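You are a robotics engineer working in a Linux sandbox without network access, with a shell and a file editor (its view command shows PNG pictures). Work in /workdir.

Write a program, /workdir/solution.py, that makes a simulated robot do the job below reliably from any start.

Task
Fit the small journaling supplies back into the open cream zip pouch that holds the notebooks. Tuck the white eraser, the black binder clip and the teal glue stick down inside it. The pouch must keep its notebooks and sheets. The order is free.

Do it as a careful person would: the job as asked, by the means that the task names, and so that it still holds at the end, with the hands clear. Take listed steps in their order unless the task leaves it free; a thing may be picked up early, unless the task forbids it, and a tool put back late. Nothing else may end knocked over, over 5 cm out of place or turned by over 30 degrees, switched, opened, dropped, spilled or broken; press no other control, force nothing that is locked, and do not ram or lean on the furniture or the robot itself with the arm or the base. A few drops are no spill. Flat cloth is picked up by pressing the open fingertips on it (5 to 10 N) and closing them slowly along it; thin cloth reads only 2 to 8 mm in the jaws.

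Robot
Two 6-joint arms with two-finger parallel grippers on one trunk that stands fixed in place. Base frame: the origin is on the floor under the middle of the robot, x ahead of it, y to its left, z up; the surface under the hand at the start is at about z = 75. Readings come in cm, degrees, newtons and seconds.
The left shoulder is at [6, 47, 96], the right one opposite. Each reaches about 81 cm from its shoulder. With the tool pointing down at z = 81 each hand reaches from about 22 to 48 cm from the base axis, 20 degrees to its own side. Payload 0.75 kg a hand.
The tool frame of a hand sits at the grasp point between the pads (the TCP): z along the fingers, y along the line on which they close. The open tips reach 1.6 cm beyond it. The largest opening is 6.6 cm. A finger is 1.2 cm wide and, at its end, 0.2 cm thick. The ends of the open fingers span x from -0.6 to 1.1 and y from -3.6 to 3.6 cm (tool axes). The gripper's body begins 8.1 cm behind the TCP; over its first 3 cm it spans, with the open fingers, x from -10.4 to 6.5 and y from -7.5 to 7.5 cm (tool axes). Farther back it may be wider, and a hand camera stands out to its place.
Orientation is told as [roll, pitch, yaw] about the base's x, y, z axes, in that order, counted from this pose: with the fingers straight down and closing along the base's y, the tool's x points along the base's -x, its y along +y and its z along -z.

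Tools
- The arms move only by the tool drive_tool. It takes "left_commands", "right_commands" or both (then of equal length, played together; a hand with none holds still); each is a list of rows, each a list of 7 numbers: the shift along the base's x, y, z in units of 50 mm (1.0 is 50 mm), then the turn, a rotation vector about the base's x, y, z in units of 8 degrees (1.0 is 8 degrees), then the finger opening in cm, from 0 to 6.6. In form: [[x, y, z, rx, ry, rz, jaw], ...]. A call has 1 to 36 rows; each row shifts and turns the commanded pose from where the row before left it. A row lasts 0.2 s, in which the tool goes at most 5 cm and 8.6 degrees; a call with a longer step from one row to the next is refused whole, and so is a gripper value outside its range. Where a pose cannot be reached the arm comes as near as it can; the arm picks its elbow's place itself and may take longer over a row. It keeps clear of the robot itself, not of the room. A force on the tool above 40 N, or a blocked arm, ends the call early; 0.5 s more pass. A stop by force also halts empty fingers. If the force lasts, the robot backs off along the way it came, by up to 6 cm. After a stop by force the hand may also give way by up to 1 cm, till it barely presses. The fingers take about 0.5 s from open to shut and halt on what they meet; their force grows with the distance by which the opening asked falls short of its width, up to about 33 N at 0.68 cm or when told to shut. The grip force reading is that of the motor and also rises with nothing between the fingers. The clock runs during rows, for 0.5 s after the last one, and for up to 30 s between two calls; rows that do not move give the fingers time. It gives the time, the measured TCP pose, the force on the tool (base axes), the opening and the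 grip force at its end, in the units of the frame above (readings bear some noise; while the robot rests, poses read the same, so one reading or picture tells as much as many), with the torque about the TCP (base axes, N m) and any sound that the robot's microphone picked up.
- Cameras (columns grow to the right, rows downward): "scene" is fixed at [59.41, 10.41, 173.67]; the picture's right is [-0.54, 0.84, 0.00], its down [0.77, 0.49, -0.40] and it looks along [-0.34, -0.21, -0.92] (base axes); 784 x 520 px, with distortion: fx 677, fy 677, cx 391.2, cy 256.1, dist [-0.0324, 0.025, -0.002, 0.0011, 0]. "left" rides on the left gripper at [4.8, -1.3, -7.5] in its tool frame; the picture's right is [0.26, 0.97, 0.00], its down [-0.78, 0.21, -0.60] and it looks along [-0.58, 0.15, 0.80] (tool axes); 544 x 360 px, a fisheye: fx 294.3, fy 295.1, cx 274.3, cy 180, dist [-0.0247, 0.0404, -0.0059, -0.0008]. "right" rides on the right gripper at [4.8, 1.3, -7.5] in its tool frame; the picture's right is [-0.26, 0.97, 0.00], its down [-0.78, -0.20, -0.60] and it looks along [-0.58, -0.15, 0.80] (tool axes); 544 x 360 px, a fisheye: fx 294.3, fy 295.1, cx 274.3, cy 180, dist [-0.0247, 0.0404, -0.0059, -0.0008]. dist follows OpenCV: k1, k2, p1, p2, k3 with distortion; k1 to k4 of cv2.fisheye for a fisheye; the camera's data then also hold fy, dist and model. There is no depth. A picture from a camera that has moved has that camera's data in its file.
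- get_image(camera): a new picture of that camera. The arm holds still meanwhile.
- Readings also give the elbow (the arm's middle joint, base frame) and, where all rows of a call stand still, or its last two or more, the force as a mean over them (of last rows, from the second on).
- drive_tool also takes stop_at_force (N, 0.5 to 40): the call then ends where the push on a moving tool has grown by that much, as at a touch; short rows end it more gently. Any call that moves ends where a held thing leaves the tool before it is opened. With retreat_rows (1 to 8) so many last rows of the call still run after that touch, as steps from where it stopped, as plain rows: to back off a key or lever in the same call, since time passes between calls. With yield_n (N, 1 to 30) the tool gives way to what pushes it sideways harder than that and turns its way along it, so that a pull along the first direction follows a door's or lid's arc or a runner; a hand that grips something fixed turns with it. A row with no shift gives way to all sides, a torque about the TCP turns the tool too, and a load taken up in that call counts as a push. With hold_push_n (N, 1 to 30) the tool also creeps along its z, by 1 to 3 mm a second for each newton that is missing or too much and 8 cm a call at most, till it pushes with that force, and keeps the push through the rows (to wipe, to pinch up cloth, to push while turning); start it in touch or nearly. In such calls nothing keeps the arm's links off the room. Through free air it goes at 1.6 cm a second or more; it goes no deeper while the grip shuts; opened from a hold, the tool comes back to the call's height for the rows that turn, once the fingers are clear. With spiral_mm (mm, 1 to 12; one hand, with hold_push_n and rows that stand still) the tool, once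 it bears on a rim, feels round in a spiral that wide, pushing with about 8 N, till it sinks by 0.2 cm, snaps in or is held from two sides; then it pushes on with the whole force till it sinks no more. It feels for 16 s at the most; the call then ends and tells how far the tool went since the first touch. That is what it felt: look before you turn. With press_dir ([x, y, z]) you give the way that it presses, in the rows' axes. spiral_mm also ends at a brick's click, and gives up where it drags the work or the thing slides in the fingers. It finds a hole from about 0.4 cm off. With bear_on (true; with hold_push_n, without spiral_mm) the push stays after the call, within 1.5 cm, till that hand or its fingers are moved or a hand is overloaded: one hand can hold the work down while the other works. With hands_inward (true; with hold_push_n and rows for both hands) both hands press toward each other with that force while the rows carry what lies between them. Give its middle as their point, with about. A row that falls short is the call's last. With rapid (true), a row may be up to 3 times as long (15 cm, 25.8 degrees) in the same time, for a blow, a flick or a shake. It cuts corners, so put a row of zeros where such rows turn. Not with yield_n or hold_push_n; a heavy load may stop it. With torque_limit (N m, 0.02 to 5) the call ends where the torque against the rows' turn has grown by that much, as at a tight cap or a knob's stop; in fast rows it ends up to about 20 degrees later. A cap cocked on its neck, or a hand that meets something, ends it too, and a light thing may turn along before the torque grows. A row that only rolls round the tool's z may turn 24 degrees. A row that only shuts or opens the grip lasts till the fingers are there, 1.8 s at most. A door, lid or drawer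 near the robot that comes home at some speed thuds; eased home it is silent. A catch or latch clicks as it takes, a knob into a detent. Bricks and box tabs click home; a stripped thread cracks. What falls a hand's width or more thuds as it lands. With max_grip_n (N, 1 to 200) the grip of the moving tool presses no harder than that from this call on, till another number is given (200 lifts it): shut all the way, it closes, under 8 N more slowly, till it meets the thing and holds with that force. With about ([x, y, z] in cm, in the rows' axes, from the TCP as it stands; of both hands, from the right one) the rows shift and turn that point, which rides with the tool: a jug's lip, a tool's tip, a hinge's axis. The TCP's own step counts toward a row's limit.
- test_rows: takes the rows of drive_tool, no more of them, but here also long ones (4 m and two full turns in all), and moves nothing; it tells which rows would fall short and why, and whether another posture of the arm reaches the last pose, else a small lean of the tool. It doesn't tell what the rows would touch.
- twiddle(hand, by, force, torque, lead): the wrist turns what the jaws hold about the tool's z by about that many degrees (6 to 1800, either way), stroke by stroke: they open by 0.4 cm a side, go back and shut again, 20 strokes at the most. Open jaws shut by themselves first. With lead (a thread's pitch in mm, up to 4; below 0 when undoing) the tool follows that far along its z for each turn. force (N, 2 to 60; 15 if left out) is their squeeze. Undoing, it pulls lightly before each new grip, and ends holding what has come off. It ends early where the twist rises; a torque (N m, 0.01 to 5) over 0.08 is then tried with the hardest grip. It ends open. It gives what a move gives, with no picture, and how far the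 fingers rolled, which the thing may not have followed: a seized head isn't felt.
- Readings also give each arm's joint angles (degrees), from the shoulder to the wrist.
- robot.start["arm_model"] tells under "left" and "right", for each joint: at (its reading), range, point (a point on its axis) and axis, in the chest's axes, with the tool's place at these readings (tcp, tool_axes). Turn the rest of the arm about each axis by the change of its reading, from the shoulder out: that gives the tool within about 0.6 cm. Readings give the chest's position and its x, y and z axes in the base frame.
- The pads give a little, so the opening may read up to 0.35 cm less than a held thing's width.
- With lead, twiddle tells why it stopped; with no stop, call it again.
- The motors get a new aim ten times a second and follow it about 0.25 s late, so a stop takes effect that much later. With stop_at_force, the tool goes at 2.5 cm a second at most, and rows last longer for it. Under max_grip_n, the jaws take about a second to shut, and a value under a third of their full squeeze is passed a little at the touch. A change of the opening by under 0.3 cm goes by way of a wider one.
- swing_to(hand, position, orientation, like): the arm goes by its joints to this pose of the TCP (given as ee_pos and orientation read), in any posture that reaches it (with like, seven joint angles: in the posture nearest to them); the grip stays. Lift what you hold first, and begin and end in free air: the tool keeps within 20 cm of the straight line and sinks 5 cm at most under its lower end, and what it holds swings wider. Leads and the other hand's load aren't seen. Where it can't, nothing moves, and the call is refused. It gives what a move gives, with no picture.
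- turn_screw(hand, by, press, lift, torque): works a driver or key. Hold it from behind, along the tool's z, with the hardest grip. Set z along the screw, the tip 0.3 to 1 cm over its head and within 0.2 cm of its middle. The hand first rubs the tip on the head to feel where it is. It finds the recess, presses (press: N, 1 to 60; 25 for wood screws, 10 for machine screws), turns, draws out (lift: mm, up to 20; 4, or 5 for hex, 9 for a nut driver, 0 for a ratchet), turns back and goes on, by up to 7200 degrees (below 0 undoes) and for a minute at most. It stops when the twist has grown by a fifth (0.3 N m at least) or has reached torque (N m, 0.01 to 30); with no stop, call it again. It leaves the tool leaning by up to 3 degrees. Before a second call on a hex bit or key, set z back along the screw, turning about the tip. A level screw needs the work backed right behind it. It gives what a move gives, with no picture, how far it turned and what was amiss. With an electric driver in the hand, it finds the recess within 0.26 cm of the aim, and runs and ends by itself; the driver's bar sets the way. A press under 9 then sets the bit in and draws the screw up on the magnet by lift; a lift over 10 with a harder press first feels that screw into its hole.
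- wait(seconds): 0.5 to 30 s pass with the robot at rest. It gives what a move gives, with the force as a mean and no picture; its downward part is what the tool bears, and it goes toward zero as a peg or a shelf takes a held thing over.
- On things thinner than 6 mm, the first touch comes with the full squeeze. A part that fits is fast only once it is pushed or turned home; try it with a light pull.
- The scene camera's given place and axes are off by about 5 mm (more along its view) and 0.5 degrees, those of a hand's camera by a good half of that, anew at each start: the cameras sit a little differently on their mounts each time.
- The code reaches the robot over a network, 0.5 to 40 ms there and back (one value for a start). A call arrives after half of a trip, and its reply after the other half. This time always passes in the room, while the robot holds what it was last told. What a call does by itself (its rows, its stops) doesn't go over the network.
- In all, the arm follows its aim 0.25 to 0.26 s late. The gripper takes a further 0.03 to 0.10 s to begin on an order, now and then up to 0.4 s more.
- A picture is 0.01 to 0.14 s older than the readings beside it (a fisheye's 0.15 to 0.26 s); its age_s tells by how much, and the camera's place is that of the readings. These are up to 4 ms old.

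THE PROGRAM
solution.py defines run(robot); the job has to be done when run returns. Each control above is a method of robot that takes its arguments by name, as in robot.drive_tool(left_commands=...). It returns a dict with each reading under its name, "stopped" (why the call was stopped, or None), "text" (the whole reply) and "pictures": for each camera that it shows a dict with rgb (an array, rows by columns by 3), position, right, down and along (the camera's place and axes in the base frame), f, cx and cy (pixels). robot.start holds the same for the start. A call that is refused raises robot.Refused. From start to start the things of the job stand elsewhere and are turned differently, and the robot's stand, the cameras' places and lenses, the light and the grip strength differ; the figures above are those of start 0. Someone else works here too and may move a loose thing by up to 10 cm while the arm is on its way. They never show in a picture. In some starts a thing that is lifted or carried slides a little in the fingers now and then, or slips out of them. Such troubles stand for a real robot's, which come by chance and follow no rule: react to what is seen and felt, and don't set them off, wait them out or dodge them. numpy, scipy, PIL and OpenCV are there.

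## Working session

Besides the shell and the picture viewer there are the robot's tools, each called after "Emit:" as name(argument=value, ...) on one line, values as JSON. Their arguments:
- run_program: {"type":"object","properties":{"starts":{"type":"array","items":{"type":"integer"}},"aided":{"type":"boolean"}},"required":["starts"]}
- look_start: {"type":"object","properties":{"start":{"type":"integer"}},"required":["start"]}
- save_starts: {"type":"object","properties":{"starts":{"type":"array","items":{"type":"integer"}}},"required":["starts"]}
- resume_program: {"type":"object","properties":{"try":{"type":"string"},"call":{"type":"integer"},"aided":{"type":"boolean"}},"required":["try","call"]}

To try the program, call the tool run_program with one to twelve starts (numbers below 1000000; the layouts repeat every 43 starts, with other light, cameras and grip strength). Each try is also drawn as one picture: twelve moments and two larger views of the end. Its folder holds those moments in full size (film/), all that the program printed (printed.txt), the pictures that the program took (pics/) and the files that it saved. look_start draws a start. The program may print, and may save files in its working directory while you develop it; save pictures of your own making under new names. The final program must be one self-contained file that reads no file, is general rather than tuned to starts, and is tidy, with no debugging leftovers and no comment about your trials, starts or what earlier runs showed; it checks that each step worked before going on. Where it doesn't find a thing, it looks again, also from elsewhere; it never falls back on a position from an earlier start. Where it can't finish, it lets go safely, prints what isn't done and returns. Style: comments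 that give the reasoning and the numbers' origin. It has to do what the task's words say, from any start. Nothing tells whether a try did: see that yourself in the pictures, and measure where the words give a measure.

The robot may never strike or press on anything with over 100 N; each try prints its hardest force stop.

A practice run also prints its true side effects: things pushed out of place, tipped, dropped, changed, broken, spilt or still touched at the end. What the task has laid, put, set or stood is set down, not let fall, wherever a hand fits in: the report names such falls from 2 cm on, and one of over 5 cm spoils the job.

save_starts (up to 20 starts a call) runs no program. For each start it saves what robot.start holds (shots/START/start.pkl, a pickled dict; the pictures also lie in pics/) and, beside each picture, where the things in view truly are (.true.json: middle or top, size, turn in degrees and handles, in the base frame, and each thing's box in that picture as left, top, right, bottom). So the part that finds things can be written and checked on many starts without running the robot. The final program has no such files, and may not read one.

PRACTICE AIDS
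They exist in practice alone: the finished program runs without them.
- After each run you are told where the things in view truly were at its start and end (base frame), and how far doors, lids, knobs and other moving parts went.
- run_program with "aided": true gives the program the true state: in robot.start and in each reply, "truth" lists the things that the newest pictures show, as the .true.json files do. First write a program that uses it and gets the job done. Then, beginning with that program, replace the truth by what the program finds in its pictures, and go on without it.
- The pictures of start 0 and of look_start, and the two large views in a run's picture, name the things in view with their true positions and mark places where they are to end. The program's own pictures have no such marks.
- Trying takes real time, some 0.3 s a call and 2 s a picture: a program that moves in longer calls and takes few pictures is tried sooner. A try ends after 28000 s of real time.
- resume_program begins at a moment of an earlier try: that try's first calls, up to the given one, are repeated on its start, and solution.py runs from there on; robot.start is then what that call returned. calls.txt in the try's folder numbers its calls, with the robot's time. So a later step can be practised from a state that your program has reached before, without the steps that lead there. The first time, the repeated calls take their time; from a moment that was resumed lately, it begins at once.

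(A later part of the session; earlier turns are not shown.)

```bash
cd /workdir && ls && ls runs | tail -20 && wc -l parts/*.py && cat parts/50_job.py
```

```text
build.sh
dev
log.txt
parts
parts_020
pics
runs
shots
solution.py
start0
view
020_start0
020_start26
020_start5
020_start9
021_start1
021_start10
021_start11
021_start13
021_start4
021_start5
021_start6
021_start8
022_start1
022_start15
022_start17
022_start18
022_start19
022_start4
022_start5
022_start8
  101 parts/10_geometry.py
  248 parts/15_vision.py
   76 parts/17_things.py
  197 parts/20_arm.py
  493 parts/50_job.py
 1115 total


# ---------------------------------------------------------------- grasps

class Trouble(Exception):
    """A step did not work; the job tidies up and tries again."""


class Impasse(Trouble):
    """Trouble that another try is unlikely to cure."""


def standing(pose):
    return abs(pose.axes[2, 0]) > 0.7


class Grasp:
    """A way to take a thing: the tool's pose, the opening, and how awkward it is."""

    def __init__(self, pose, opening, cost, back):
        self.pose, self.opening, self.cost = pose, opening, cost
        self.back = back    # from the grasp to where the approach begins


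def grasps(supply, pose, for_pouch):
    """The grasps of a thing at this pose.

    The gaps in the pouch are slits, so each thing has to go in end first, hanging below the
    fingers. One that lies is taken at its near end with the hand tilted by about 40 degrees;
    rolled over and tilted by 50, the hand then holds it upright and its camera looks down.
    Grasps that are not for the pouch only serve to move a thing to a better place."""
    length = supply.size[0]
    if standing(pose):
        for heading, (tilt, cost) in product(range(0, 360, 10), ((50, 0), (58, 3)) if for_pouch else ((50, 0), (20, 2), (0, 2))):
            # 1 cm below the top the pads lie on the cap's straight side, and stay above the rim later.
            tcp = pose.origin + (length / 2 - 1.0) * UP + 0.05 * level(heading)
            yield Grasp(Pose(tcp, hand_axes(heading, tilt, tilt > 45)), OPEN, cost, 6 * UP)
        return
    width = supply.extent(pose.axes, level(pose.heading + 90))
    if for_pouch:    # the clip only by its spine: the thin handles have to lead the way
        holds = [(0, 0.6 - length / 2)] + [(180, length / 2 - 0.6)] * (supply is not CLIP)
        tilts, leans = ((38, 0), (32, 3)), [0]
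    else:
        holds = list(product((0, 180), [-1.8] if supply is CLIP else [0, -1.8, 1.8]))
        tilts, leans = ((15, 0), (0, 1), (30, 1), (-15, 3)), (0, -12, 12)
    for (flip, along), (tilt, cost), skew, lean, spare in product(holds, tilts, (0, -14, 14), leans, (3.8, 2.0)):
        heading, opening = pose.heading + flip + skew, min(OPEN, width + spare)
        axes = turn(level(heading) * lean) @ hand_axes(heading, tilt)
        tcp = pose.place([along, 0, 0]) - axes @ [0.35, 0, 1.0]    # the middle of the pads' last 1.2 cm
        tips = grid_points([-0.2, 1.0], [-opening / 2, opening / 2], [1.6]) @ axes.T
        yield Grasp(Pose(at_height(tcp, TABLE + 0.1 - tips[:, 2].min()), axes), opening,
                    cost + abs(skew) / 2 + abs(lean) + 3 * (3.8 - spare) + abs(along) * (not for_pouch),
                    5 * UP - level(heading) * max(tilt, 0) / 12)    # so that the camera keeps the thing in view


class Load:
    """A thing in the jaws; its pose is in tool axes."""

    def __init__(self, supply, pose):
        self.supply, self.pose = supply, pose
        self.corners = pose.place(supply.corners)
        self.down = pose.axes[:, 0] * np.sign(pose.axes[:, 0] @ pose.origin)
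        self.foot = pose.origin + self.down * supply.size[0] / 2
        self.tilt = bearing([self.down[2], -self.down[0]])    # of the hand, when the thing hangs upright


# ---------------------------------------------------------------- the job

POUCH_QUALITY = 0.3    # the least that its rim gets in a clear view
# Where to look from above when the scene camera gives no lead: each look takes in 25 by 30 cm.
SURVEY = [np.array([x, y, TABLE + 1]) for x, y in product((30, 48), (0, -22, 22, -40, 40))]

# The way in, in the pouch's x and y. The notebooks fill its middle. The glue stick fits the gap
# between their near ends (x = -7.2) and the beak. The flat things fit between the notebooks
# (y = -2.3) and the right wall, which gives way when the thing's foot pushes it from inside.
# Each route begins where the mouth is wide, and goes on until the foot no longer meets a book.
# The glue stick begins over a tab that stands 0.6 cm proud, so it takes one more step down.
ROUTES = {GLUE: np.array([(x, 0.2) for x in (-4.8, -7.1, -8.3, -8.7, -9.1, -9.5, -9.9)]),
          ERASER: np.array([(0.8, y) for y in (-0.6, -3.4, -3.8, -4.2, -4.6)]),
          CLIP: np.array([(-3.2, y) for y in (-0.6, -3.4, -3.8, -4.2, -4.6)])}
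# Once in its gap, the glue stick goes back against the books: the wall under the beak slopes
# inward, and a foot that runs along it drags the canvas down.
SNUG = {GLUE: np.array([0.6, 0]), ERASER: np.zeros(2), CLIP: np.zeros(2)}
# A foot 1.3 cm above the books would pass over the rim and go down outside, so it hops low.
HOP = 0.35
RELEASE_HEIGHT = RIM + 0.5    # of the TCP: the fingertips are then 0.5 cm above the books


class Job:
    def __init__(self, robot):
        self.robot = robot
        self.arms = [Arm(robot, "left"), Arm(robot, "right")]
        self.pouch = None
        self.left_out = list(ROUTES)
        self.on_table = {}    # supply: the pose at which it was last seen
        self.failed_grasps = []
        self.scene = None
        self.random = np.random.default_rng(0)

    # ------------------------------------------------------------ finding

    def look_at_scene(self):
        for arm in self.arms:
            if not arm.load:
                arm.park()
        self.scene = Picture(self.robot.get_image(camera="scene")["pictures"]["scene"])

    def look_down(self, spot):
        """A picture of this spot from as close as a hand can safely get.

        It looks aslant by some 25 degrees, since the lamp is mirrored in what lies right below,
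        and each time from another side, in case something was in the way."""
        choices = []
        free = [arm for arm in self.arms if not arm.load]
        for arm, swivel, (tilt, camera_up) in product(free, range(-90, 91, 30), ((0, False), (50, True))):
            axes = hand_axes(bearing(spot - arm.shoulder) + swivel, tilt, camera_up)
            pose = Pose(UP * (CLEAR_HEIGHT - arm.lowest(Pose(np.zeros(3), axes))), axes)
            camera = pose @ arm.mount
            ray = camera.axes @ [0, -0.25, 1]    # the fingers hide the picture's lower half
            ray *= (spot[2] - camera.origin[2]) / ray[2]
            pose = pose.shifted(spot - camera.origin - ray)
            if arm.ease(pose) > 0 and pose.origin[0] > 15:
                effort = np.abs(arm.inverse(pose) - arm.q).max() / 60 + abs(swivel) / 60 - min(arm.ease(pose), 15) / 5
                choices.append((effort + self.random.uniform(0, 2), arm, pose))
        if choices:
            _, arm, pose = min(choices, key=lambda choice: choice[0])
            arm.jaw = OPEN
            self.travel(arm, pose)
            return arm.look()

    def find_pouch(self):
        pictures = chain([self.scene], (self.look_down(at_height(spot + 10 * AHEAD, RIM)) for spot in SURVEY[5:]))
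        for picture in filter(None, pictures):
            found = search(picture, POUCH_SHAPE, POUCH_REST, 2, 3000)
            if self.pouch:    # once its mouth is bent, it may match as well the wrong way round
                found = [seen for seen in found if abs(wrap(seen.pose.heading - self.pouch.heading)) < 110]
                found.append(refit(picture, POUCH_SHAPE, self.pouch, 0.5, 0.1, 0.1, 2))
            seen = max(found, key=lambda seen: seen.quality)
            if seen.quality > POUCH_QUALITY:
                self.pouch = Pose.upright(at_height(seen.pose.origin, RIM), seen.pose.heading)
                return
        raise Impasse("the pouch is not to be seen")

    def candidates(self, picture, supply):
        """Sightings of a supply, the best first, set level on the table. Not in or on the pouch."""
        found = []
        for rank, rest in enumerate(supply.rests):
            for seen in search(picture, supply.shape, rest, 5 - 3 * rank):
                ray = seen.pose.origin - picture.camera.origin
                spot = picture.camera.origin + ray * (rest.origin[2] - picture.camera.origin[2]) / ray[2]
                seen.pose = Pose.upright(at_height(spot, 0), 0 if standing(rest) else seen.pose.heading) @ rest
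                seen.quality -= 0.08 * rank * (supply is ERASER)    # flat or on edge, it looks much the same
                if (min(block.distance(spot) for block in [PLATFORM, *pouch_blocks(self.pouch)]) > 0.5
                        and min(np.linalg.norm(spot - arm.shoulder) for arm in self.arms) < 76):
                    found.append(seen)
        return sorted(filter(supply.likely, found), key=lambda seen: -seen.quality - seen.relief / 2)

    def glare(self):
        """Where the lamp's reflection blinds the scene camera."""
        ground = grid_points(np.arange(20, 60), np.arange(-35, 35), [TABLE]).reshape(40, 70, 3)
        brightness = cv2.blur(sample(self.scene.rgb, self.scene.pixels(ground)).min(-1), (7, 7))
        return ground.reshape(-1, 3)[brightness.argmax()]

    def locate(self, supply):
        """Leads come from the scene camera; only a hand's close look is believed."""
        self.look_at_scene()
        self.find_pouch()
        from_scene = self.candidates(self.scene, supply)
        sure = [seen.pose for seen in from_scene[:1] if supply.certain(seen)]
        leads = ([pose.origin for pose in sure]
                 + [pose.origin for other, pose in self.on_table.items() if other is supply]
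                 + [self.glare()] + [seen.pose.origin for seen in from_scene[:3]] + SURVEY)
        visited = []
        while leads and len(visited) < 18:
            spot = leads.pop(0)
            if sum(np.linalg.norm((spot - other)[:2]) < 5 for other in visited) > 1:
                continue
            visited.append(spot)
            picture = self.look_down(spot)
            for seen in self.candidates(picture, supply)[:1] if picture else []:
                agrees = any(alike(pose, seen.pose, 4, 20) for pose in sure)
                if (agrees or supply.certain(seen)) and np.linalg.norm((seen.pose.origin - spot)[:2]) < 10:
                    self.on_table = {other: self.sharpened(other, near.pose) for other in self.left_out if other is not supply
                                     for near in self.candidates(picture, other)[:1] if other.certain(near)}
                    return self.sharpened(supply, seen.pose)
                leads.insert(0, seen.pose.origin)
        raise Impasse("it is not to be seen")

    def sharpened(self, supply, pose):
        """A hand's camera places a thing up to 3 cm off; the scene camera, if it shows it, half that."""
        seen = fit(self.scene, supply.shape, pose, np.diag([1.4, 1.4, 0.1]), [3 * UP])
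        return Pose(at_height(seen.pose.origin, pose.origin[2]), pose.axes) if supply.certain(seen) else pose

    # ------------------------------------------------------------ planning

    def clearance(self, points):
        things = [Block(pose, -supply.size / 2, supply.size / 2) for supply, pose in self.on_table.items()]
        return min(block.distance(points) for block in [PLATFORM, *pouch_blocks(self.pouch), *things])

    def comfort(self, arm, grasp):
        """How much room the joints and the hand have all along the approach; None if too little."""
        start = grasp.pose.shifted(grasp.back)
        ease = min(arm.ease(grasp.pose), arm.ease(start), arm.ease(arm.raised(start)) + 6)
        if ease < 3:
            return None
        outline = np.vstack([HAND_BODY, finger_points(grasp.opening)])
        room = self.clearance(np.vstack([grasp.pose.shifted(shift).place(outline) for shift in (0, grasp.back / 2, grasp.back, 4 * UP)]))
        # From one side the window's glare may hide a thing that shows well from another.
        failures = sum(alike(failed, grasp.pose, 3, 25) for failed in self.failed_grasps)
        return min(ease, 15) + 8 * min(room, 2.5) - grasp.cost - 13 * failures if room > 0.6 else None

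    def hanging_axes(self, arm, load):
        """Tool axes that hold the load upright over the pouch, or None where the arm cannot.

        The flat things have to face the wall. The round one may face any way, best aslant,
        where the fingers leave most of the mouth in view."""
        route = ROUTES[load.supply]
        best_heading, swivels = (55, range(-40, 45, 10)) if load.supply is GLUE else (88, (0, -8, 8, -16))
        choices = []
        for swivel, steeper in product(swivels, (0, 5)):
            axes = hand_axes(self.pouch.heading - arm.side * (best_heading + swivel), np.clip(load.tilt, 42, 60) + steeper, True)
            poses = [Pose(self.pouch.place([*spot, 0]) + UP * rise - axes @ load.foot, axes)
                     for spot, rise in ((route[0], 3), (route[2], -6.5))]
            ease = min(map(arm.ease, [*poses, self.lookout(load, axes)]))
            if ease > 1:
                choices.append((min(ease, 12) - abs(swivel) / (10 if load.supply is GLUE else 3) - steeper, axes))
        return max(choices, key=lambda choice: choice[0])[1] if choices else None

    def lookout(self, load, axes):
        """Short of the pouch by so much that its whole mouth shows above the fingers."""
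        short = level(bearing(axes[:, 2])) * (10 if load.supply is GLUE else 8)
        return Pose(self.pouch.place([-1.5, 0, CLEAR_HEIGHT - RIM]) - short - axes @ load.foot, axes)

    def plans(self, supply, pose, for_pouch, plain=False):
        """(comfort, arm, grasp), the best first."""
        found, reaches = [], {}
        for arm, grasp in product(self.arms, grasps(supply, pose, for_pouch)):
            if plain and grasp.cost > 3:
                continue
            load = Load(supply, grasp.pose.inverse() @ pose)
            key = arm, round(load.tilt / 3)
            if for_pouch and key not in reaches:
                reaches[key] = self.hanging_axes(arm, load) is not None
            if reaches.get(key, True) and (comfort := self.comfort(arm, grasp)) is not None:
                found.append((comfort, arm, grasp))
        return sorted(found, key=lambda plan: -plan[0])

    def free_spots(self, near):
        """Bare table in front of the robot, where the scene picture shows no sharp edge; nearest first."""
        disc = grid_points(np.arange(-4.5, 5, 0.3), np.arange(-4.5, 5, 0.3), [0]).reshape(32, 32, 3)
        sharpness = np.linalg.norm(self.scene.layer(1.5)[1][..., :2], axis=-1)
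        spots = [at_height(near, TABLE), *grid_points(range(27, 44, 4), range(-24, 25, 6), [TABLE])]
        costs = [np.linalg.norm((spot - near)[:2]) / 4 + 150 * (sample(sharpness, self.scene.pixels(spot + disc)) > 0.6).mean()
                 * (np.linalg.norm((spot - near)[:2]) > 3) for spot in spots]
        return [spots[index] for index in np.argsort(costs) if self.clearance(spots[index] + 0.5 * UP) > 6.5]

    def plan_move(self, supply, pose):
        """A grasp, and a pose to set the thing down at from which it can be taken for the pouch."""
        moves = self.plans(supply, pose, False)
        moves = [plan for arm in self.arms for flip in (True, False)
                 for plan in [plan for plan in moves if plan[1] is arm and (plan[2].pose.axes[:, 1] @ pose.axes[:, 1] > 0) == flip][:2]]
        best = None
        for rank, spot in enumerate(self.free_spots(pose.origin)):
            for spin in range(0, 360, 360 if standing(pose) else 30):
                target = Pose(at_height(spot, pose.origin[2]), turn(UP * spin) @ pose.axes)
                for comfort, arm, grasp in moves:
                    there = target @ pose.inverse() @ grasp.pose
                    after = self.comfort(arm, Grasp(there, grasp.opening, 0, 4 * UP))
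                    if after is not None and (plans := self.plans(supply, target, True, plain=True)):
                        # Better well in from the table's edge, which can lie as far out as x = 21.
                        merit = comfort + after + 2 * plans[0][0] - rank / 2 - max(0, 33 - spot[0])
                        if not best or merit > best[0]:
                            best = merit, arm, grasp, there
            if best and rank > 8:
                break
        return best[1:] if best else None

    # ------------------------------------------------------------ handling

    def travel(self, arm, goal):
        for other in self.arms:
            if other is not arm:
                other.park()
        arrived = arm.swing(arm.inverse(arm.raised(goal))) and arm.line(goal, step=2)
        self.check_grip(arm)
        if not arrived:
            raise Trouble("the arm was stopped on its way")

    def check_grip(self, arm):
        if arm.load and arm.gap < 0.6:
            arm.load = None
            raise Trouble("it slipped out of the fingers")

    def take(self, supply, pose, arm, grasp):
        """Close in under the hand's camera, which errs just as the fingers do, and grip."""
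        grip = pose.inverse() @ grasp.pose
        self.failed_grasps.append(grasp.pose)    # until the jaws hold it
        arm.jaw = grasp.opening
        self.travel(arm, grasp.pose.shifted(grasp.back))
        planned = pose.origin
        # Once it is found, little is asked: close up, the hand shades it; bare table gets under 0.1.
        for share, doubt, least in ((0.4, 1.5, 0.75 * supply.quality), (0, 0.5, 0.22), (0, 0.3, 0.22)):
            seen = refit(arm.look(), supply.shape, pose, doubt, doubt, 1 + doubt, 1 + 4 * doubt, 6000)
            if seen.quality < least or np.linalg.norm(seen.pose.origin - planned) > 4:
                raise Trouble("it is no longer where it was")
            pose = seen.pose
            goal = (pose @ grip).shifted(share * grasp.back)
            if arm.miss(goal) > 0.3 and not arm.line(goal, step=1.0 if share else 0.4):
                raise Trouble("the fingers met something")
        arm.set_jaws(0)
        held = arm.pose.inverse() @ pose
        # The jaws draw it to their middle and turn it square to the pads.
        square = np.argmax(np.abs(held.axes[1]))
        twist = np.cross(held.axes[:, square] * np.sign(held.axes[1, square]), LEFT) if supply is not GLUE else held.axes[1, 0] * np.cross(LEFT, held.axes[:, 0])
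        held = Pose(held.origin * [1, 0, 1], turn(np.degrees(twist)) @ held.axes)
        width = supply.size[1 if supply is GLUE else square]
        if not width - 0.65 < arm.gap < width + 0.25:    # the pads give by up to 0.35 cm
            raise Trouble("the grip is not sound")
        arm.load, arm.source = Load(supply, held), arm.pose
        self.failed_grasps.pop()
        arm.line(arm.pose.shifted(3 * UP), step=1)
        self.check_grip(arm)

    def let_go(self, arm):
        """Open just enough to free the thing, and draw back along the fingers."""
        arm.load = None
        arm.set_jaws(min(OPEN, arm.gap + 0.9))
        back = -arm.pose.axes[:, 2]
        arm.line(arm.pose.shifted(2 * back + UP), arm.pose.shifted(3 * back + 5 * UP), step=1)
        arm.jaw = OPEN

    def set_down(self, arm, goal):
        self.travel(arm, goal.shifted(2 * UP))
        arm.line(goal.shifted(-2 * UP), step=0.5, give=0.6)
        self.let_go(arm)

    def fetch(self, supply):
        """The arm that now holds the supply ready for the pouch, or None if it only moved it."""
        pose = self.locate(supply)
        direct = self.plans(supply, pose, True)
        move = None if direct and direct[0][0] > 12 else self.plan_move(supply, pose)
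        if move:
            arm, grasp, there = move
            self.take(supply, pose, arm, grasp)
            self.set_down(arm, there)
            return None
        if not direct:
            raise Impasse("no hand can get at it")
        _, arm, grasp = direct[0]
        self.take(supply, pose, arm, grasp)
        return arm

    def check_load(self, arm, picture):
        """It may have slid or turned in the jaws: see where it is now."""
        self.check_grip(arm)
        load, axes = arm.load, arm.pose.axes.T
        seen = fit(picture.unmasked(), load.supply.shape, arm.pose @ load.pose,
                   axes * [[0.4], [0.25], [0.4]], axes * [[1], [3], [1]])
        if seen.quality > 0.75 * load.supply.quality:
            arm.load = Load(load.supply, arm.pose.inverse() @ seen.pose)

    def better_view(self, arm, picture, pouch):
        """The hand's pose, a little shifted, from which the most of the rim shows."""
        room = cv2.distanceTransform(np.pad(np.uint8(picture.free[1:-1, 1:-1]), 1), cv2.DIST_L2, 3)
        shifts = grid_points(range(-6, 7), range(-6, 7), (0, 2))
        pixels = picture.pixels(pouch.place([*RIM_LEFT, *RIM_RIGHT]) - shifts[:, None])
        merits = np.minimum(sample(room, pixels) / 10, 1).mean(1) - 0.015 * np.linalg.norm(shifts, axis=1)
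        poses = (arm.pose.shifted(shift) for shift in shifts[np.argsort(-merits)])
        return next((pose for pose in poses if arm.ease(pose) > 0), arm.pose)

    def sight_pouch(self, arm):
        """The tool's axes for the way in, and the pouch's pose in this arm's own reckoning."""
        for _ in range(3):
            axes = self.hanging_axes(arm, arm.load)
            if axes is None:
                raise Impasse("the pouch is out of this arm's reach")
            self.travel(arm, self.lookout(arm.load, axes))
            picture = arm.look()
            self.check_load(arm, picture)
            seen = refit(picture, POUCH_SHAPE, self.pouch, 1.3, 0.8, 2.5, 2.5, 8000)
            if seen.in_view < 0.9:
                arm.line(self.better_view(arm, picture, seen.pose), step=2)
                seen = refit(arm.look(), POUCH_SHAPE, seen.pose, 0.6, 0.6, 2, 2, 8000)
            if seen.quality > POUCH_QUALITY and seen.in_view > 0.6:
                # The seen tilt, and most of the turn, is the wrist's error. Undo it about the load's
                # foot, whose place in the pouch's frame the picture tells truly.
                foot = arm.pose.place(arm.load.foot)
                heading = self.pouch.heading + 0.3 * wrap(seen.pose.heading - self.pouch.heading)
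                return axes, Pose.upright(foot - turn(UP * heading) @ seen.pose.local(foot), heading)
            self.look_at_scene()
            self.find_pouch()
        raise Trouble("the pouch does not show clearly")

    def tuck(self, arm):
        """Walk the load's foot over the tops of the books until it sinks in beside them."""
        route, snug = ROUTES[arm.load.supply], SNUG[arm.load.supply]
        axes, pouch = self.sight_pouch(arm)

        def foot_at(spot, height):
            return Pose(at_height(pouch.place([*spot, 0]), height) - axes @ arm.load.foot, axes)

        def foot_height():
            return arm.pose.place(arm.load.foot)[2]

        rim = pouch.origin[2]
        arm.line(foot_at(route[0], rim + 3), foot_at(route[0], rim + 0.8), step=1.5)
        self.check_load(arm, arm.look())
        # One picture tells the height only to 1.5 cm, so the foot feels for the top of the books.
        if arm.line(foot_at(route[0], rim + BOOKS - RIM - 2.5), step=0.35, give=0.65):
            raise Trouble("the notebooks are not to be felt")
        books = foot_height()
        for last, spot in zip(route, route[1:]):
            self.check_grip(arm)
            books = min(books, foot_height())
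            height = min(foot_height(), books + 0.25) + HOP
            arm.settle(foot_at(last, height), step=0.6)
            arm.settle(foot_at(spot, height), within=0.3, tries=2, step=0.5)
            if arm.line(foot_at(spot, books - 2.2), step=0.4, give=0.7):
                break
        else:
            arm.line(foot_at(route[-1], books + HOP), foot_at(route[0], books + 1), step=0.5)
            raise Trouble("it finds no gap")
        deepest = books + RELEASE_HEIGHT - BOOKS + (axes @ arm.load.foot)[2]
        for attempt in range(3):
            arm.line(foot_at(spot + snug * (1 + attempt / 2), books - 2), step=0.7)
            arm.line(foot_at(spot + snug * (1 + attempt / 2), deepest - 0.3 * attempt), step=0.6, give=1.2)
            if self.sinks(arm):
                break
        self.let_go(arm)

    def sinks(self, arm):
        """Open the jaws, and feel whether the load has slid down out of them. If not, hold it again."""
        width = arm.gap
        arm.set_jaws(width + 0.9)
        arm.set_jaws(max(0, width - 0.9))
        if arm.gap < max(0.6, width - 0.5):
            return True
        arm.set_jaws(0)
        return False

    def confirm(self, supply):
        """The glue stick's cap has to show in the beak. The flat things sink out of sight,
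        so they count as in when they do not show on the table beside their way in."""
        self.look_at_scene()
        self.find_pouch()
        if supply is GLUE:
            beak = grid_points(np.arange(-9.5, -6.5, 0.2), np.arange(-1, 1.5, 0.2), [0])
            if (sample(self.scene.layer(0.8)[0], self.scene.pixels(self.pouch.place(beak))[None]) @ TEAL > 0.5).mean() < 0.03:
                raise Trouble("its cap does not show in the pouch")
            return
        beside = at_height(self.pouch.place([ROUTES[supply][0, 0], -8, 0]), TABLE + 1)
        for picture in filter(None, [self.scene, self.look_down(beside)]):
            if any(supply.certain(seen) and np.linalg.norm(seen.pose.origin - beside) < 9 for seen in self.candidates(picture, supply)):
                raise Trouble("it went down outside the pouch")

    def recover(self):
        for arm in self.arms:
            if not arm.load and arm.jaw < OPEN:
                arm.set_jaws(min(OPEN, max(arm.jaw, arm.gap + 1.5)))
            arm.rise()

    def stow(self, supply):
        """Try up to six times; then put back whatever is still held."""
        hopeless = 0
        for _ in range(6):
            try:
                arm = next((arm for arm in self.arms if arm.load), None) or self.fetch(supply)
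                if arm:
                    self.tuck(arm)
                    self.confirm(supply)
                    self.left_out.remove(supply)
                    return
            except (Trouble, self.robot.Refused) as trouble:
                print(f"{supply.name}: {trouble}")
                self.recover()
                hopeless += isinstance(trouble, Impasse)
                if hopeless == 2:
                    break
        for arm in self.arms:
            if arm.load:
                self.set_down(arm, arm.source)


def run(robot):
    job = Job(robot)
    # The glue stick goes first: once the others have pushed the notebooks about, its gap squeezes it out.
    # What fails gets a second round, when the others are out of its way.
    for supply in [GLUE, ERASER, CLIP] * 2:
        if supply in job.left_out:
            job.stow(supply)
    job.look_at_scene()
    names = ", ".join(supply.name for supply in job.left_out)
    print(f"Not in the pouch: {names}." if names else "All three are in the pouch.")
```

```bash
cd /workdir && cat parts/20_arm.py parts/17_things.py
```

```text
# ---------------------------------------------------------------- the arms

OPEN = 6.6
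CLEAR_HEIGHT = RIM + 3    # a hand may truly be 2 cm lower than read
# The hand's body in tool axes is a cross: the finger rail, a big bracket toward -x, the camera
# toward +x, and the wrist behind them. Extents from the robot's data sheet and the scene picture.
HAND_BODY = np.vstack([
    grid_points([-3.5, 0, 3], np.linspace(-7.5, 7.5, 9), [-8.1, -11]),
    grid_points([-10.4, -8, -6], [-2.6, 0, 2.6], [-8.6, -12]),
    grid_points([4, 6.4], [-2.4, 0, 2.4], [-7.2, -9]),
    grid_points([-3.5, 0, 3.5], [-3.5, 0, 3.5], [-15, -20])])


def finger_points(gap):
    """Outline of the two fingers, which thicken from 0.2 cm at the tip to 4 cm at the rail."""
    return np.array([(x, side * y, 1.6 - 9.7 * t) for t in np.linspace(0, 1, 8) for side in (-1, 1)
                     for y in (gap / 2, gap / 2 + 0.2 + 4 * t) for x in (-0.6 - t, 1.1 + t)])


def finger_solids(gap):
    """What hides the camera's view: each finger's wedge, and the round cover at its root."""
    wedge = [(x, y, z) for z, xs, ys in ((1.7, (-0.2, 1.0), (0, 0.3)), (-4.5, (-1.3, 1.9), (0, 3.2))) for x in xs for y in ys]
    cover = [(0.4 + 2.1 * np.cos(a), y, -5.2 + 2.1 * np.sin(a)) for a in np.arange(12) * np.pi / 6 for y in (0.3, 4.2)]
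    return [(np.array(part) + [0, gap / 2, 0]) * [1, side, 1] for part in (wedge, cover) for side in (-1, 1)]


class Arm:
    """One arm: closed-form kinematics, and moves that make up for its soft, sticking joints."""

    JOINTS = [0, 1, 3, 4, 5, 6]    # of the seven readings, the third is no real joint
    # Folded over the robot's own plate: out of the scene camera's view and of the other arm's way.
    PARKED = np.array([100.0, -32, 118, 0, 94, 0])

    def __init__(self, robot, name):
        self.robot, self.name = robot, name
        self.side = 1 if name == "left" else -1
        model = robot.start["arm_model"][name]
        _, shoulder, _, elbow, _, wrist, _ = np.array(model["point"])
        self.shoulder = shoulder + robot.start["chest position"]
        self.upper, self.fore = np.linalg.norm(elbow - shoulder), np.linalg.norm(wrist - elbow)
        self.hand = np.linalg.norm(model["tcp"] - wrist)
        outward = level(-self.side * model["at"][0])
        self.crank = bearing([(elbow - shoulder)[2], (elbow - shoulder) @ outward]) - model["at"][1]
        self.limits = np.array(model["range"])[self.JOINTS].T
        self.jaw = OPEN
        self.read(robot.start)
        self.commanded, self.lead = self.pose, np.zeros(6)
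        self.mount = self.pose.inverse() @ Picture(robot.start["pictures"][name]).camera
        self.load = self.source = None    # what it holds, and the pose at which it took it

    def look(self):
        parts = finger_solids(self.gap) + ([self.load.corners] if self.load else [])
        return Picture(self.robot.get_image(camera=self.name)["pictures"][self.name], map(self.pose.place, parts))

    def lowest(self, pose):
        """Height of the lowest point of the hand, and of what it holds, at this pose."""
        return pose.place(np.vstack([HAND_BODY, finger_points(self.jaw), *([self.load.corners] if self.load else [])]))[:, 2].min()

    def raised(self, pose):
        return pose.shifted(UP * max(0, CLEAR_HEIGHT - self.lowest(pose)))

    def forward(self, q):
        base = turn(-UP * self.side * q[0])
        fore = base @ turn(LEFT * (q[1] + q[2]))
        axes = fore @ turn(-UP * self.side * q[3]) @ turn(LEFT * q[4]) @ turn(-UP * self.side * q[5])
        upper = base @ turn(LEFT * (q[1] + self.crank))
        return Pose(self.shoulder + self.upper * upper[:, 2] + self.fore * fore[:, 2] + self.hand * axes[:, 2], axes)

    def inverse(self, pose):
        """Joint angles with the elbow up and the wrist bent forward; an arm too short stretches."""
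        wrist = pose.origin - self.hand * pose.axes[:, 2] - self.shoulder
        cosine = (wrist @ wrist - self.upper ** 2 - self.fore ** 2) / (2 * self.upper * self.fore)
        bend = np.arccos(np.clip(cosine, -1, 1))
        upper = (bearing([wrist[2], np.hypot(*wrist[:2])])
                 - bearing([self.upper + self.fore * np.cos(bend), self.fore * np.sin(bend)]))
        fore = upper + np.degrees(bend)
        rest = (turn(UP * bearing(wrist)) @ turn(LEFT * fore)).T @ pose.axes
        return np.array([-self.side * bearing(wrist), upper - self.crank, fore - upper + self.crank,
                         -self.side * bearing(rest[:, 2]), np.degrees(np.arccos(np.clip(rest[2, 2], -1, 1))),
                         -self.side * bearing([-rest[2, 0], rest[2, 1]])])

    def ease(self, pose):
        """Degrees left before a joint limit, a straight elbow or a straight wrist; below 0 out of reach."""
        q = self.inverse(pose)
        return min((q - self.limits[0]).min() - 3, (self.limits[1] - q).min() - 3, q[2] - self.crank - 12, q[4] - 10)

    def read(self, reply):
        self.reply = reply
        axes = Rotation.from_euler("xyz", reply[self.name + "_orientation"], degrees=True).as_matrix()
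        self.pose = Pose(reply[self.name + "_ee_pos"], axes @ FINGERS_DOWN)
        self.q = self.inverse(self.pose)
        self.gap = reply[self.name + "_finger_gap"]

    def play(self, pose):
        """How far each joint trails its command while it moves: friction, more with a long lever."""
        lever = (np.hypot(*(pose.origin - self.shoulder)[:2]) - 50) / 20
        return np.array([0.19, 1.15 + 0.3 * lever, 0.58 + 0.1 * lever, 0.2, 0.28, 0.24])

    def rows_to(self, pose):
        """Rows of drive_tool (5 cm, 8 degrees a unit) that take the command on to this pose."""
        shift, spin = pose.origin - self.commanded.origin, turn_between(self.commanded.axes, pose.axes)
        count = int(max(1, np.ceil(np.linalg.norm(shift) / 4.9), np.ceil(np.linalg.norm(spin) / 8.4)))
        self.commanded = pose
        return [[*map(float, shift / 5 / count), *map(float, spin / 8 / count), float(self.jaw)]] * count

    def drive(self, rows, **options):
        for first in range(0, len(rows), 36):
            self.read(self.robot.drive_tool(**{self.name + "_commands": rows[first:first + 36]}, **options))
            if self.reply["stopped"]:    # a stop resets the command to where the tool is
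                self.commanded, self.lead = self.pose, np.zeros(6)
                return False
        return True

    def follow(self, path, give=None):
        """Go through these joint angles, each joint commanded ahead by its play. False if stopped.

        With give, it feels its way down: the force reading is mostly friction, but the soft arm
        falls behind by 1 cm for about 6.5 N. It stops, and eases off, once that lag has grown by give."""
        model = self.forward(self.q + self.lead)
        # What the command holds beyond the play is the sag under gravity: keep it.
        sag, twist = self.commanded.origin - model.origin, model.axes.T @ self.commanded.axes
        start, last, lead, run, rows, lags, arrived = self.q, self.q, self.lead, np.zeros(6), [], [], True
        for q in [*path, path[-1]]:
            step, last = q - last, q
            run = np.where(run * step >= 0, run + step, step)
            lead = np.where(np.abs(run) > 0.05, np.sign(run) * self.play(self.forward(q)), lead)
            ahead = self.forward(q + lead)
            rows += self.rows_to(Pose(ahead.origin + sag, ahead.axes @ twist))
            if give:
                if not self.drive(rows):
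                    return False
                lags.append(self.pose.origin[2] - self.forward(q).origin[2])
                rows, arrived = [], lags[-1] < min(lags) + give
                if not arrived:
                    rows = self.rows_to(self.commanded.shifted(UP * lags[-1]))
                    break
        if not self.drive(rows):
            return False
        play = self.play(self.pose)
        self.lead = np.where(np.abs(self.q - start) > 0.25, np.sign(lead) * play,
                             np.clip(lead + last - self.q, -play, play))
        return arrived

    def line(self, *goals, step=3.0, give=None):
        """Straight lines through the goals, step cm in each row of 0.2 s."""
        path, here = [], self.pose
        for goal in goals:
            shift, spin = goal.origin - here.origin, turn_between(here.axes, goal.axes)
            count = int(max(1, np.ceil(np.linalg.norm(shift) / step), np.ceil(np.linalg.norm(spin) / 7)))
            path += [self.inverse(Pose(here.origin + shift * k / count, turn(spin * k / count) @ here.axes))
                     for k in range(1, count + 1)]
            here = goal
        return self.follow(path, give)

    def miss(self, goal):
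        return np.linalg.norm(self.pose.origin - goal.origin)

    def settle(self, goal, within=0.2, tries=3, step=3.0):
        """A line in free air, repeated till the reading agrees."""
        for _ in range(tries):
            if not self.line(goal, step=step) or self.miss(goal) < within:
                break

    def joint_path(self, goal):
        """Even steps in joint space, each short enough for one row."""
        probe = [self.forward(q) for q in np.linspace(self.q, goal, 13)]
        rows = np.cumsum([0] + [max(np.linalg.norm(b.origin - a.origin) / 4.2,
                                    np.linalg.norm(turn_between(a.axes, b.axes)) / 7.6, 1e-3)
                                for a, b in zip(probe, probe[1:])])
        shares = np.interp(np.linspace(0, rows[-1], int(rows[-1]) + 2)[1:], rows, np.linspace(0, 1, 13))
        return [self.q + (goal - self.q) * share for share in shares]

    def rise(self):
        if self.lowest(self.pose) < CLEAR_HEIGHT - 1:
            self.line(self.raised(self.pose), step=2)

    def swing(self, goal):
        """Up, then through joint space to these angles, the way arched to keep the hand high."""
        self.rise()
        path = self.joint_path(goal)
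        for index, q in enumerate(path[:-1]):
            pose = self.forward(q)
            # Raised by the shoulder joint alone, which cannot run into a limit of the wrist.
            lack = max(0, CLEAR_HEIGHT - self.lowest(pose)) / np.hypot(*(pose.origin - self.shoulder)[:2])
            path[index] = q - np.array([0, np.degrees(lack), 0, 0, 0, 0])
        return self.follow(path)

    def park(self):
        if np.abs(self.q - self.PARKED).max() > 5:
            self.swing(self.PARKED)

    def set_jaws(self, opening):
        """A stop by force halts the fingers too, so the order is given again."""
        self.jaw = opening
        return any(self.drive(self.rows_to(self.commanded)) for _ in range(3))



# ---------------------------------------------------------------- the things

def barrel(*rings):
    return [(x, radius * np.cos(angle), radius * np.sin(angle)) for x, radius in rings for angle in np.arange(20) * np.pi / 10]


# A supply's frame sits in the middle of its bounding box. x runs along it, from the end that the
# jaws take to the foot that goes into the pouch first; y runs across the jaws.
GLUE_SHAPE = Shape([Solid(barrel((-4.85, 0.5), (-4.7, 1.0), (-4.35, 1.24), (-1.3, 1.24)), TEAL),
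                    Solid(barrel((-1.3, 1.17), (4.85, 1.17)), GREY)])
ERASER_SHAPE = Shape([Solid(grid_points([-3.1, 3.1], [-1.08, 1.08], [-0.6, 0.57]), GREY)])
CLIP_PROFILE = [(-2.65, 0.81), (-1.15, 0.81), (-0.65, 0), (-1.15, -0.81), (-2.65, -0.81)]
CLIP_WIRE = np.array([(-0.65, 1.1, 0), (-0.15, 0.55, 0), (2.1, 0.6, -0.1), (2.58, 0.28, -0.15)])
CLIP_SHAPE = Shape([Solid([(x, y, z) for x, z in CLIP_PROFILE for y in (-1.6, 1.6)], BLACK)],
                   polyline([*CLIP_WIRE, *(CLIP_WIRE * [1, -1, 1])[::-1]], PLAIN, 0.6))


class Supply:
    """size: along x, y, z. rests: the ways it can stand or lie, the usual one first.
    quality: the least that its outline gets in a clear view."""

    def __init__(self, name, shape, size, rests, quality):
        self.name, self.shape, self.size, self.quality = name, shape, np.array(size), quality
        self.rests = [Pose(UP * (TABLE + self.extent(turn(spin), UP) / 2), turn(spin)) for spin in rests]
        self.corners = grid_points(*np.outer(self.size, [-0.5, 0.5]))

    def extent(self, axes, direction):
        return np.abs(direction @ axes) @ self.size

    def certain(self, seen):
        return seen.in_view > 0.85 and seen.quality > self.quality and seen.relief > 0.3

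    def likely(self, seen):
        return seen.quality > 0.75 * self.quality and seen.relief > 0.12


GLUE = Supply("glue stick", GLUE_SHAPE, (9.7, 2.45, 2.45), [LEFT * 90, UP * 0], 0.4)
ERASER = Supply("eraser", ERASER_SHAPE, (6.2, 2.2, 1.2), [UP * 0, AHEAD * 90], 0.48)
CLIP = Supply("binder clip", CLIP_SHAPE, (5.3, 3.2, 1.65), [UP * 0], 0.28)

# The pouch's frame sits in the middle of its mouth; x runs toward the zip's slider. The rim is
# a pale band 0.55 cm wide round the lens-shaped mouth; the yellow notebook marks the middle.
RIM, BOOKS = 87.5, 85.85    # heights of the rim and of the tallest notebook
RIM_X = [-10.6, -9, -7, -5, -2.5, 0, 2.5, 4.5, 6, 7.3, 8.7]
RIM_LEFT = np.transpose([RIM_X, [0.46, 0.99, 1.97, 2.54, 2.83, 2.97, 3.19, 3.26, 2.86, 1.84, 0.42], np.zeros(11)])
RIM_RIGHT = np.transpose([RIM_X, [0.3, -0.27, -1.73, -2.66, -3.31, -3.6, -3.38, -2.78, -1.94, -0.91, 0.12], np.zeros(11)])


def band(line):
    """Both borders of the rim along one side, the inner one without the ends where the sides meet."""
    across = np.cross(np.gradient(line, axis=0), UP)
    across *= 0.28 / np.linalg.norm(across, axis=1, keepdims=True)
    return polyline(line + across, PALE, 0.8) + polyline((line - across)[-2:0:-1], PALE)


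def bulge(middle, side, shift):
    """The canvas gives way round this x, on one side (1 left, -1 right) or on both (0)."""
    def bend(points):
        x, y, z = points.T
        return np.outer(np.exp(-((x - middle) / 4.5) ** 2) * (z > -1) * (side * (y - 0.3) >= 0), shift)
    return bend


POUCH_SHAPE = Shape(
    lines=band(RIM_RIGHT) + band(RIM_LEFT[::-1]) + polyline(
        [(x, y, BOOKS - RIM) for x, y in ((7, 0.72), (-7.2, 0.72), (-7.2, -0.55), (7, -0.55))], YELLOW, 0.7),
    bends=[bulge(-3.5, 1, 0.5 * LEFT), bulge(-3.5, -1, 0.6 * LEFT), bulge(2.5, 1, 0.3 * LEFT), bulge(2.5, -1, 0.4 * LEFT),
           bulge(-11, 0, 0.4 * AHEAD), bulge(-11, 0, 0.3 * LEFT)])
POUCH_REST = Pose.upright(UP * RIM, 0)


def pouch_blocks(pouch):
    """The body, and the narrow beak by which the rim overhangs it at the end without the slider."""
    return [Block(pouch, [-9, -3.7, TABLE - RIM], [11.5, 3.7, 0.2]), Block(pouch, [-11.4, -1.6, -8], [-9, 1.6, 0.2])]
```

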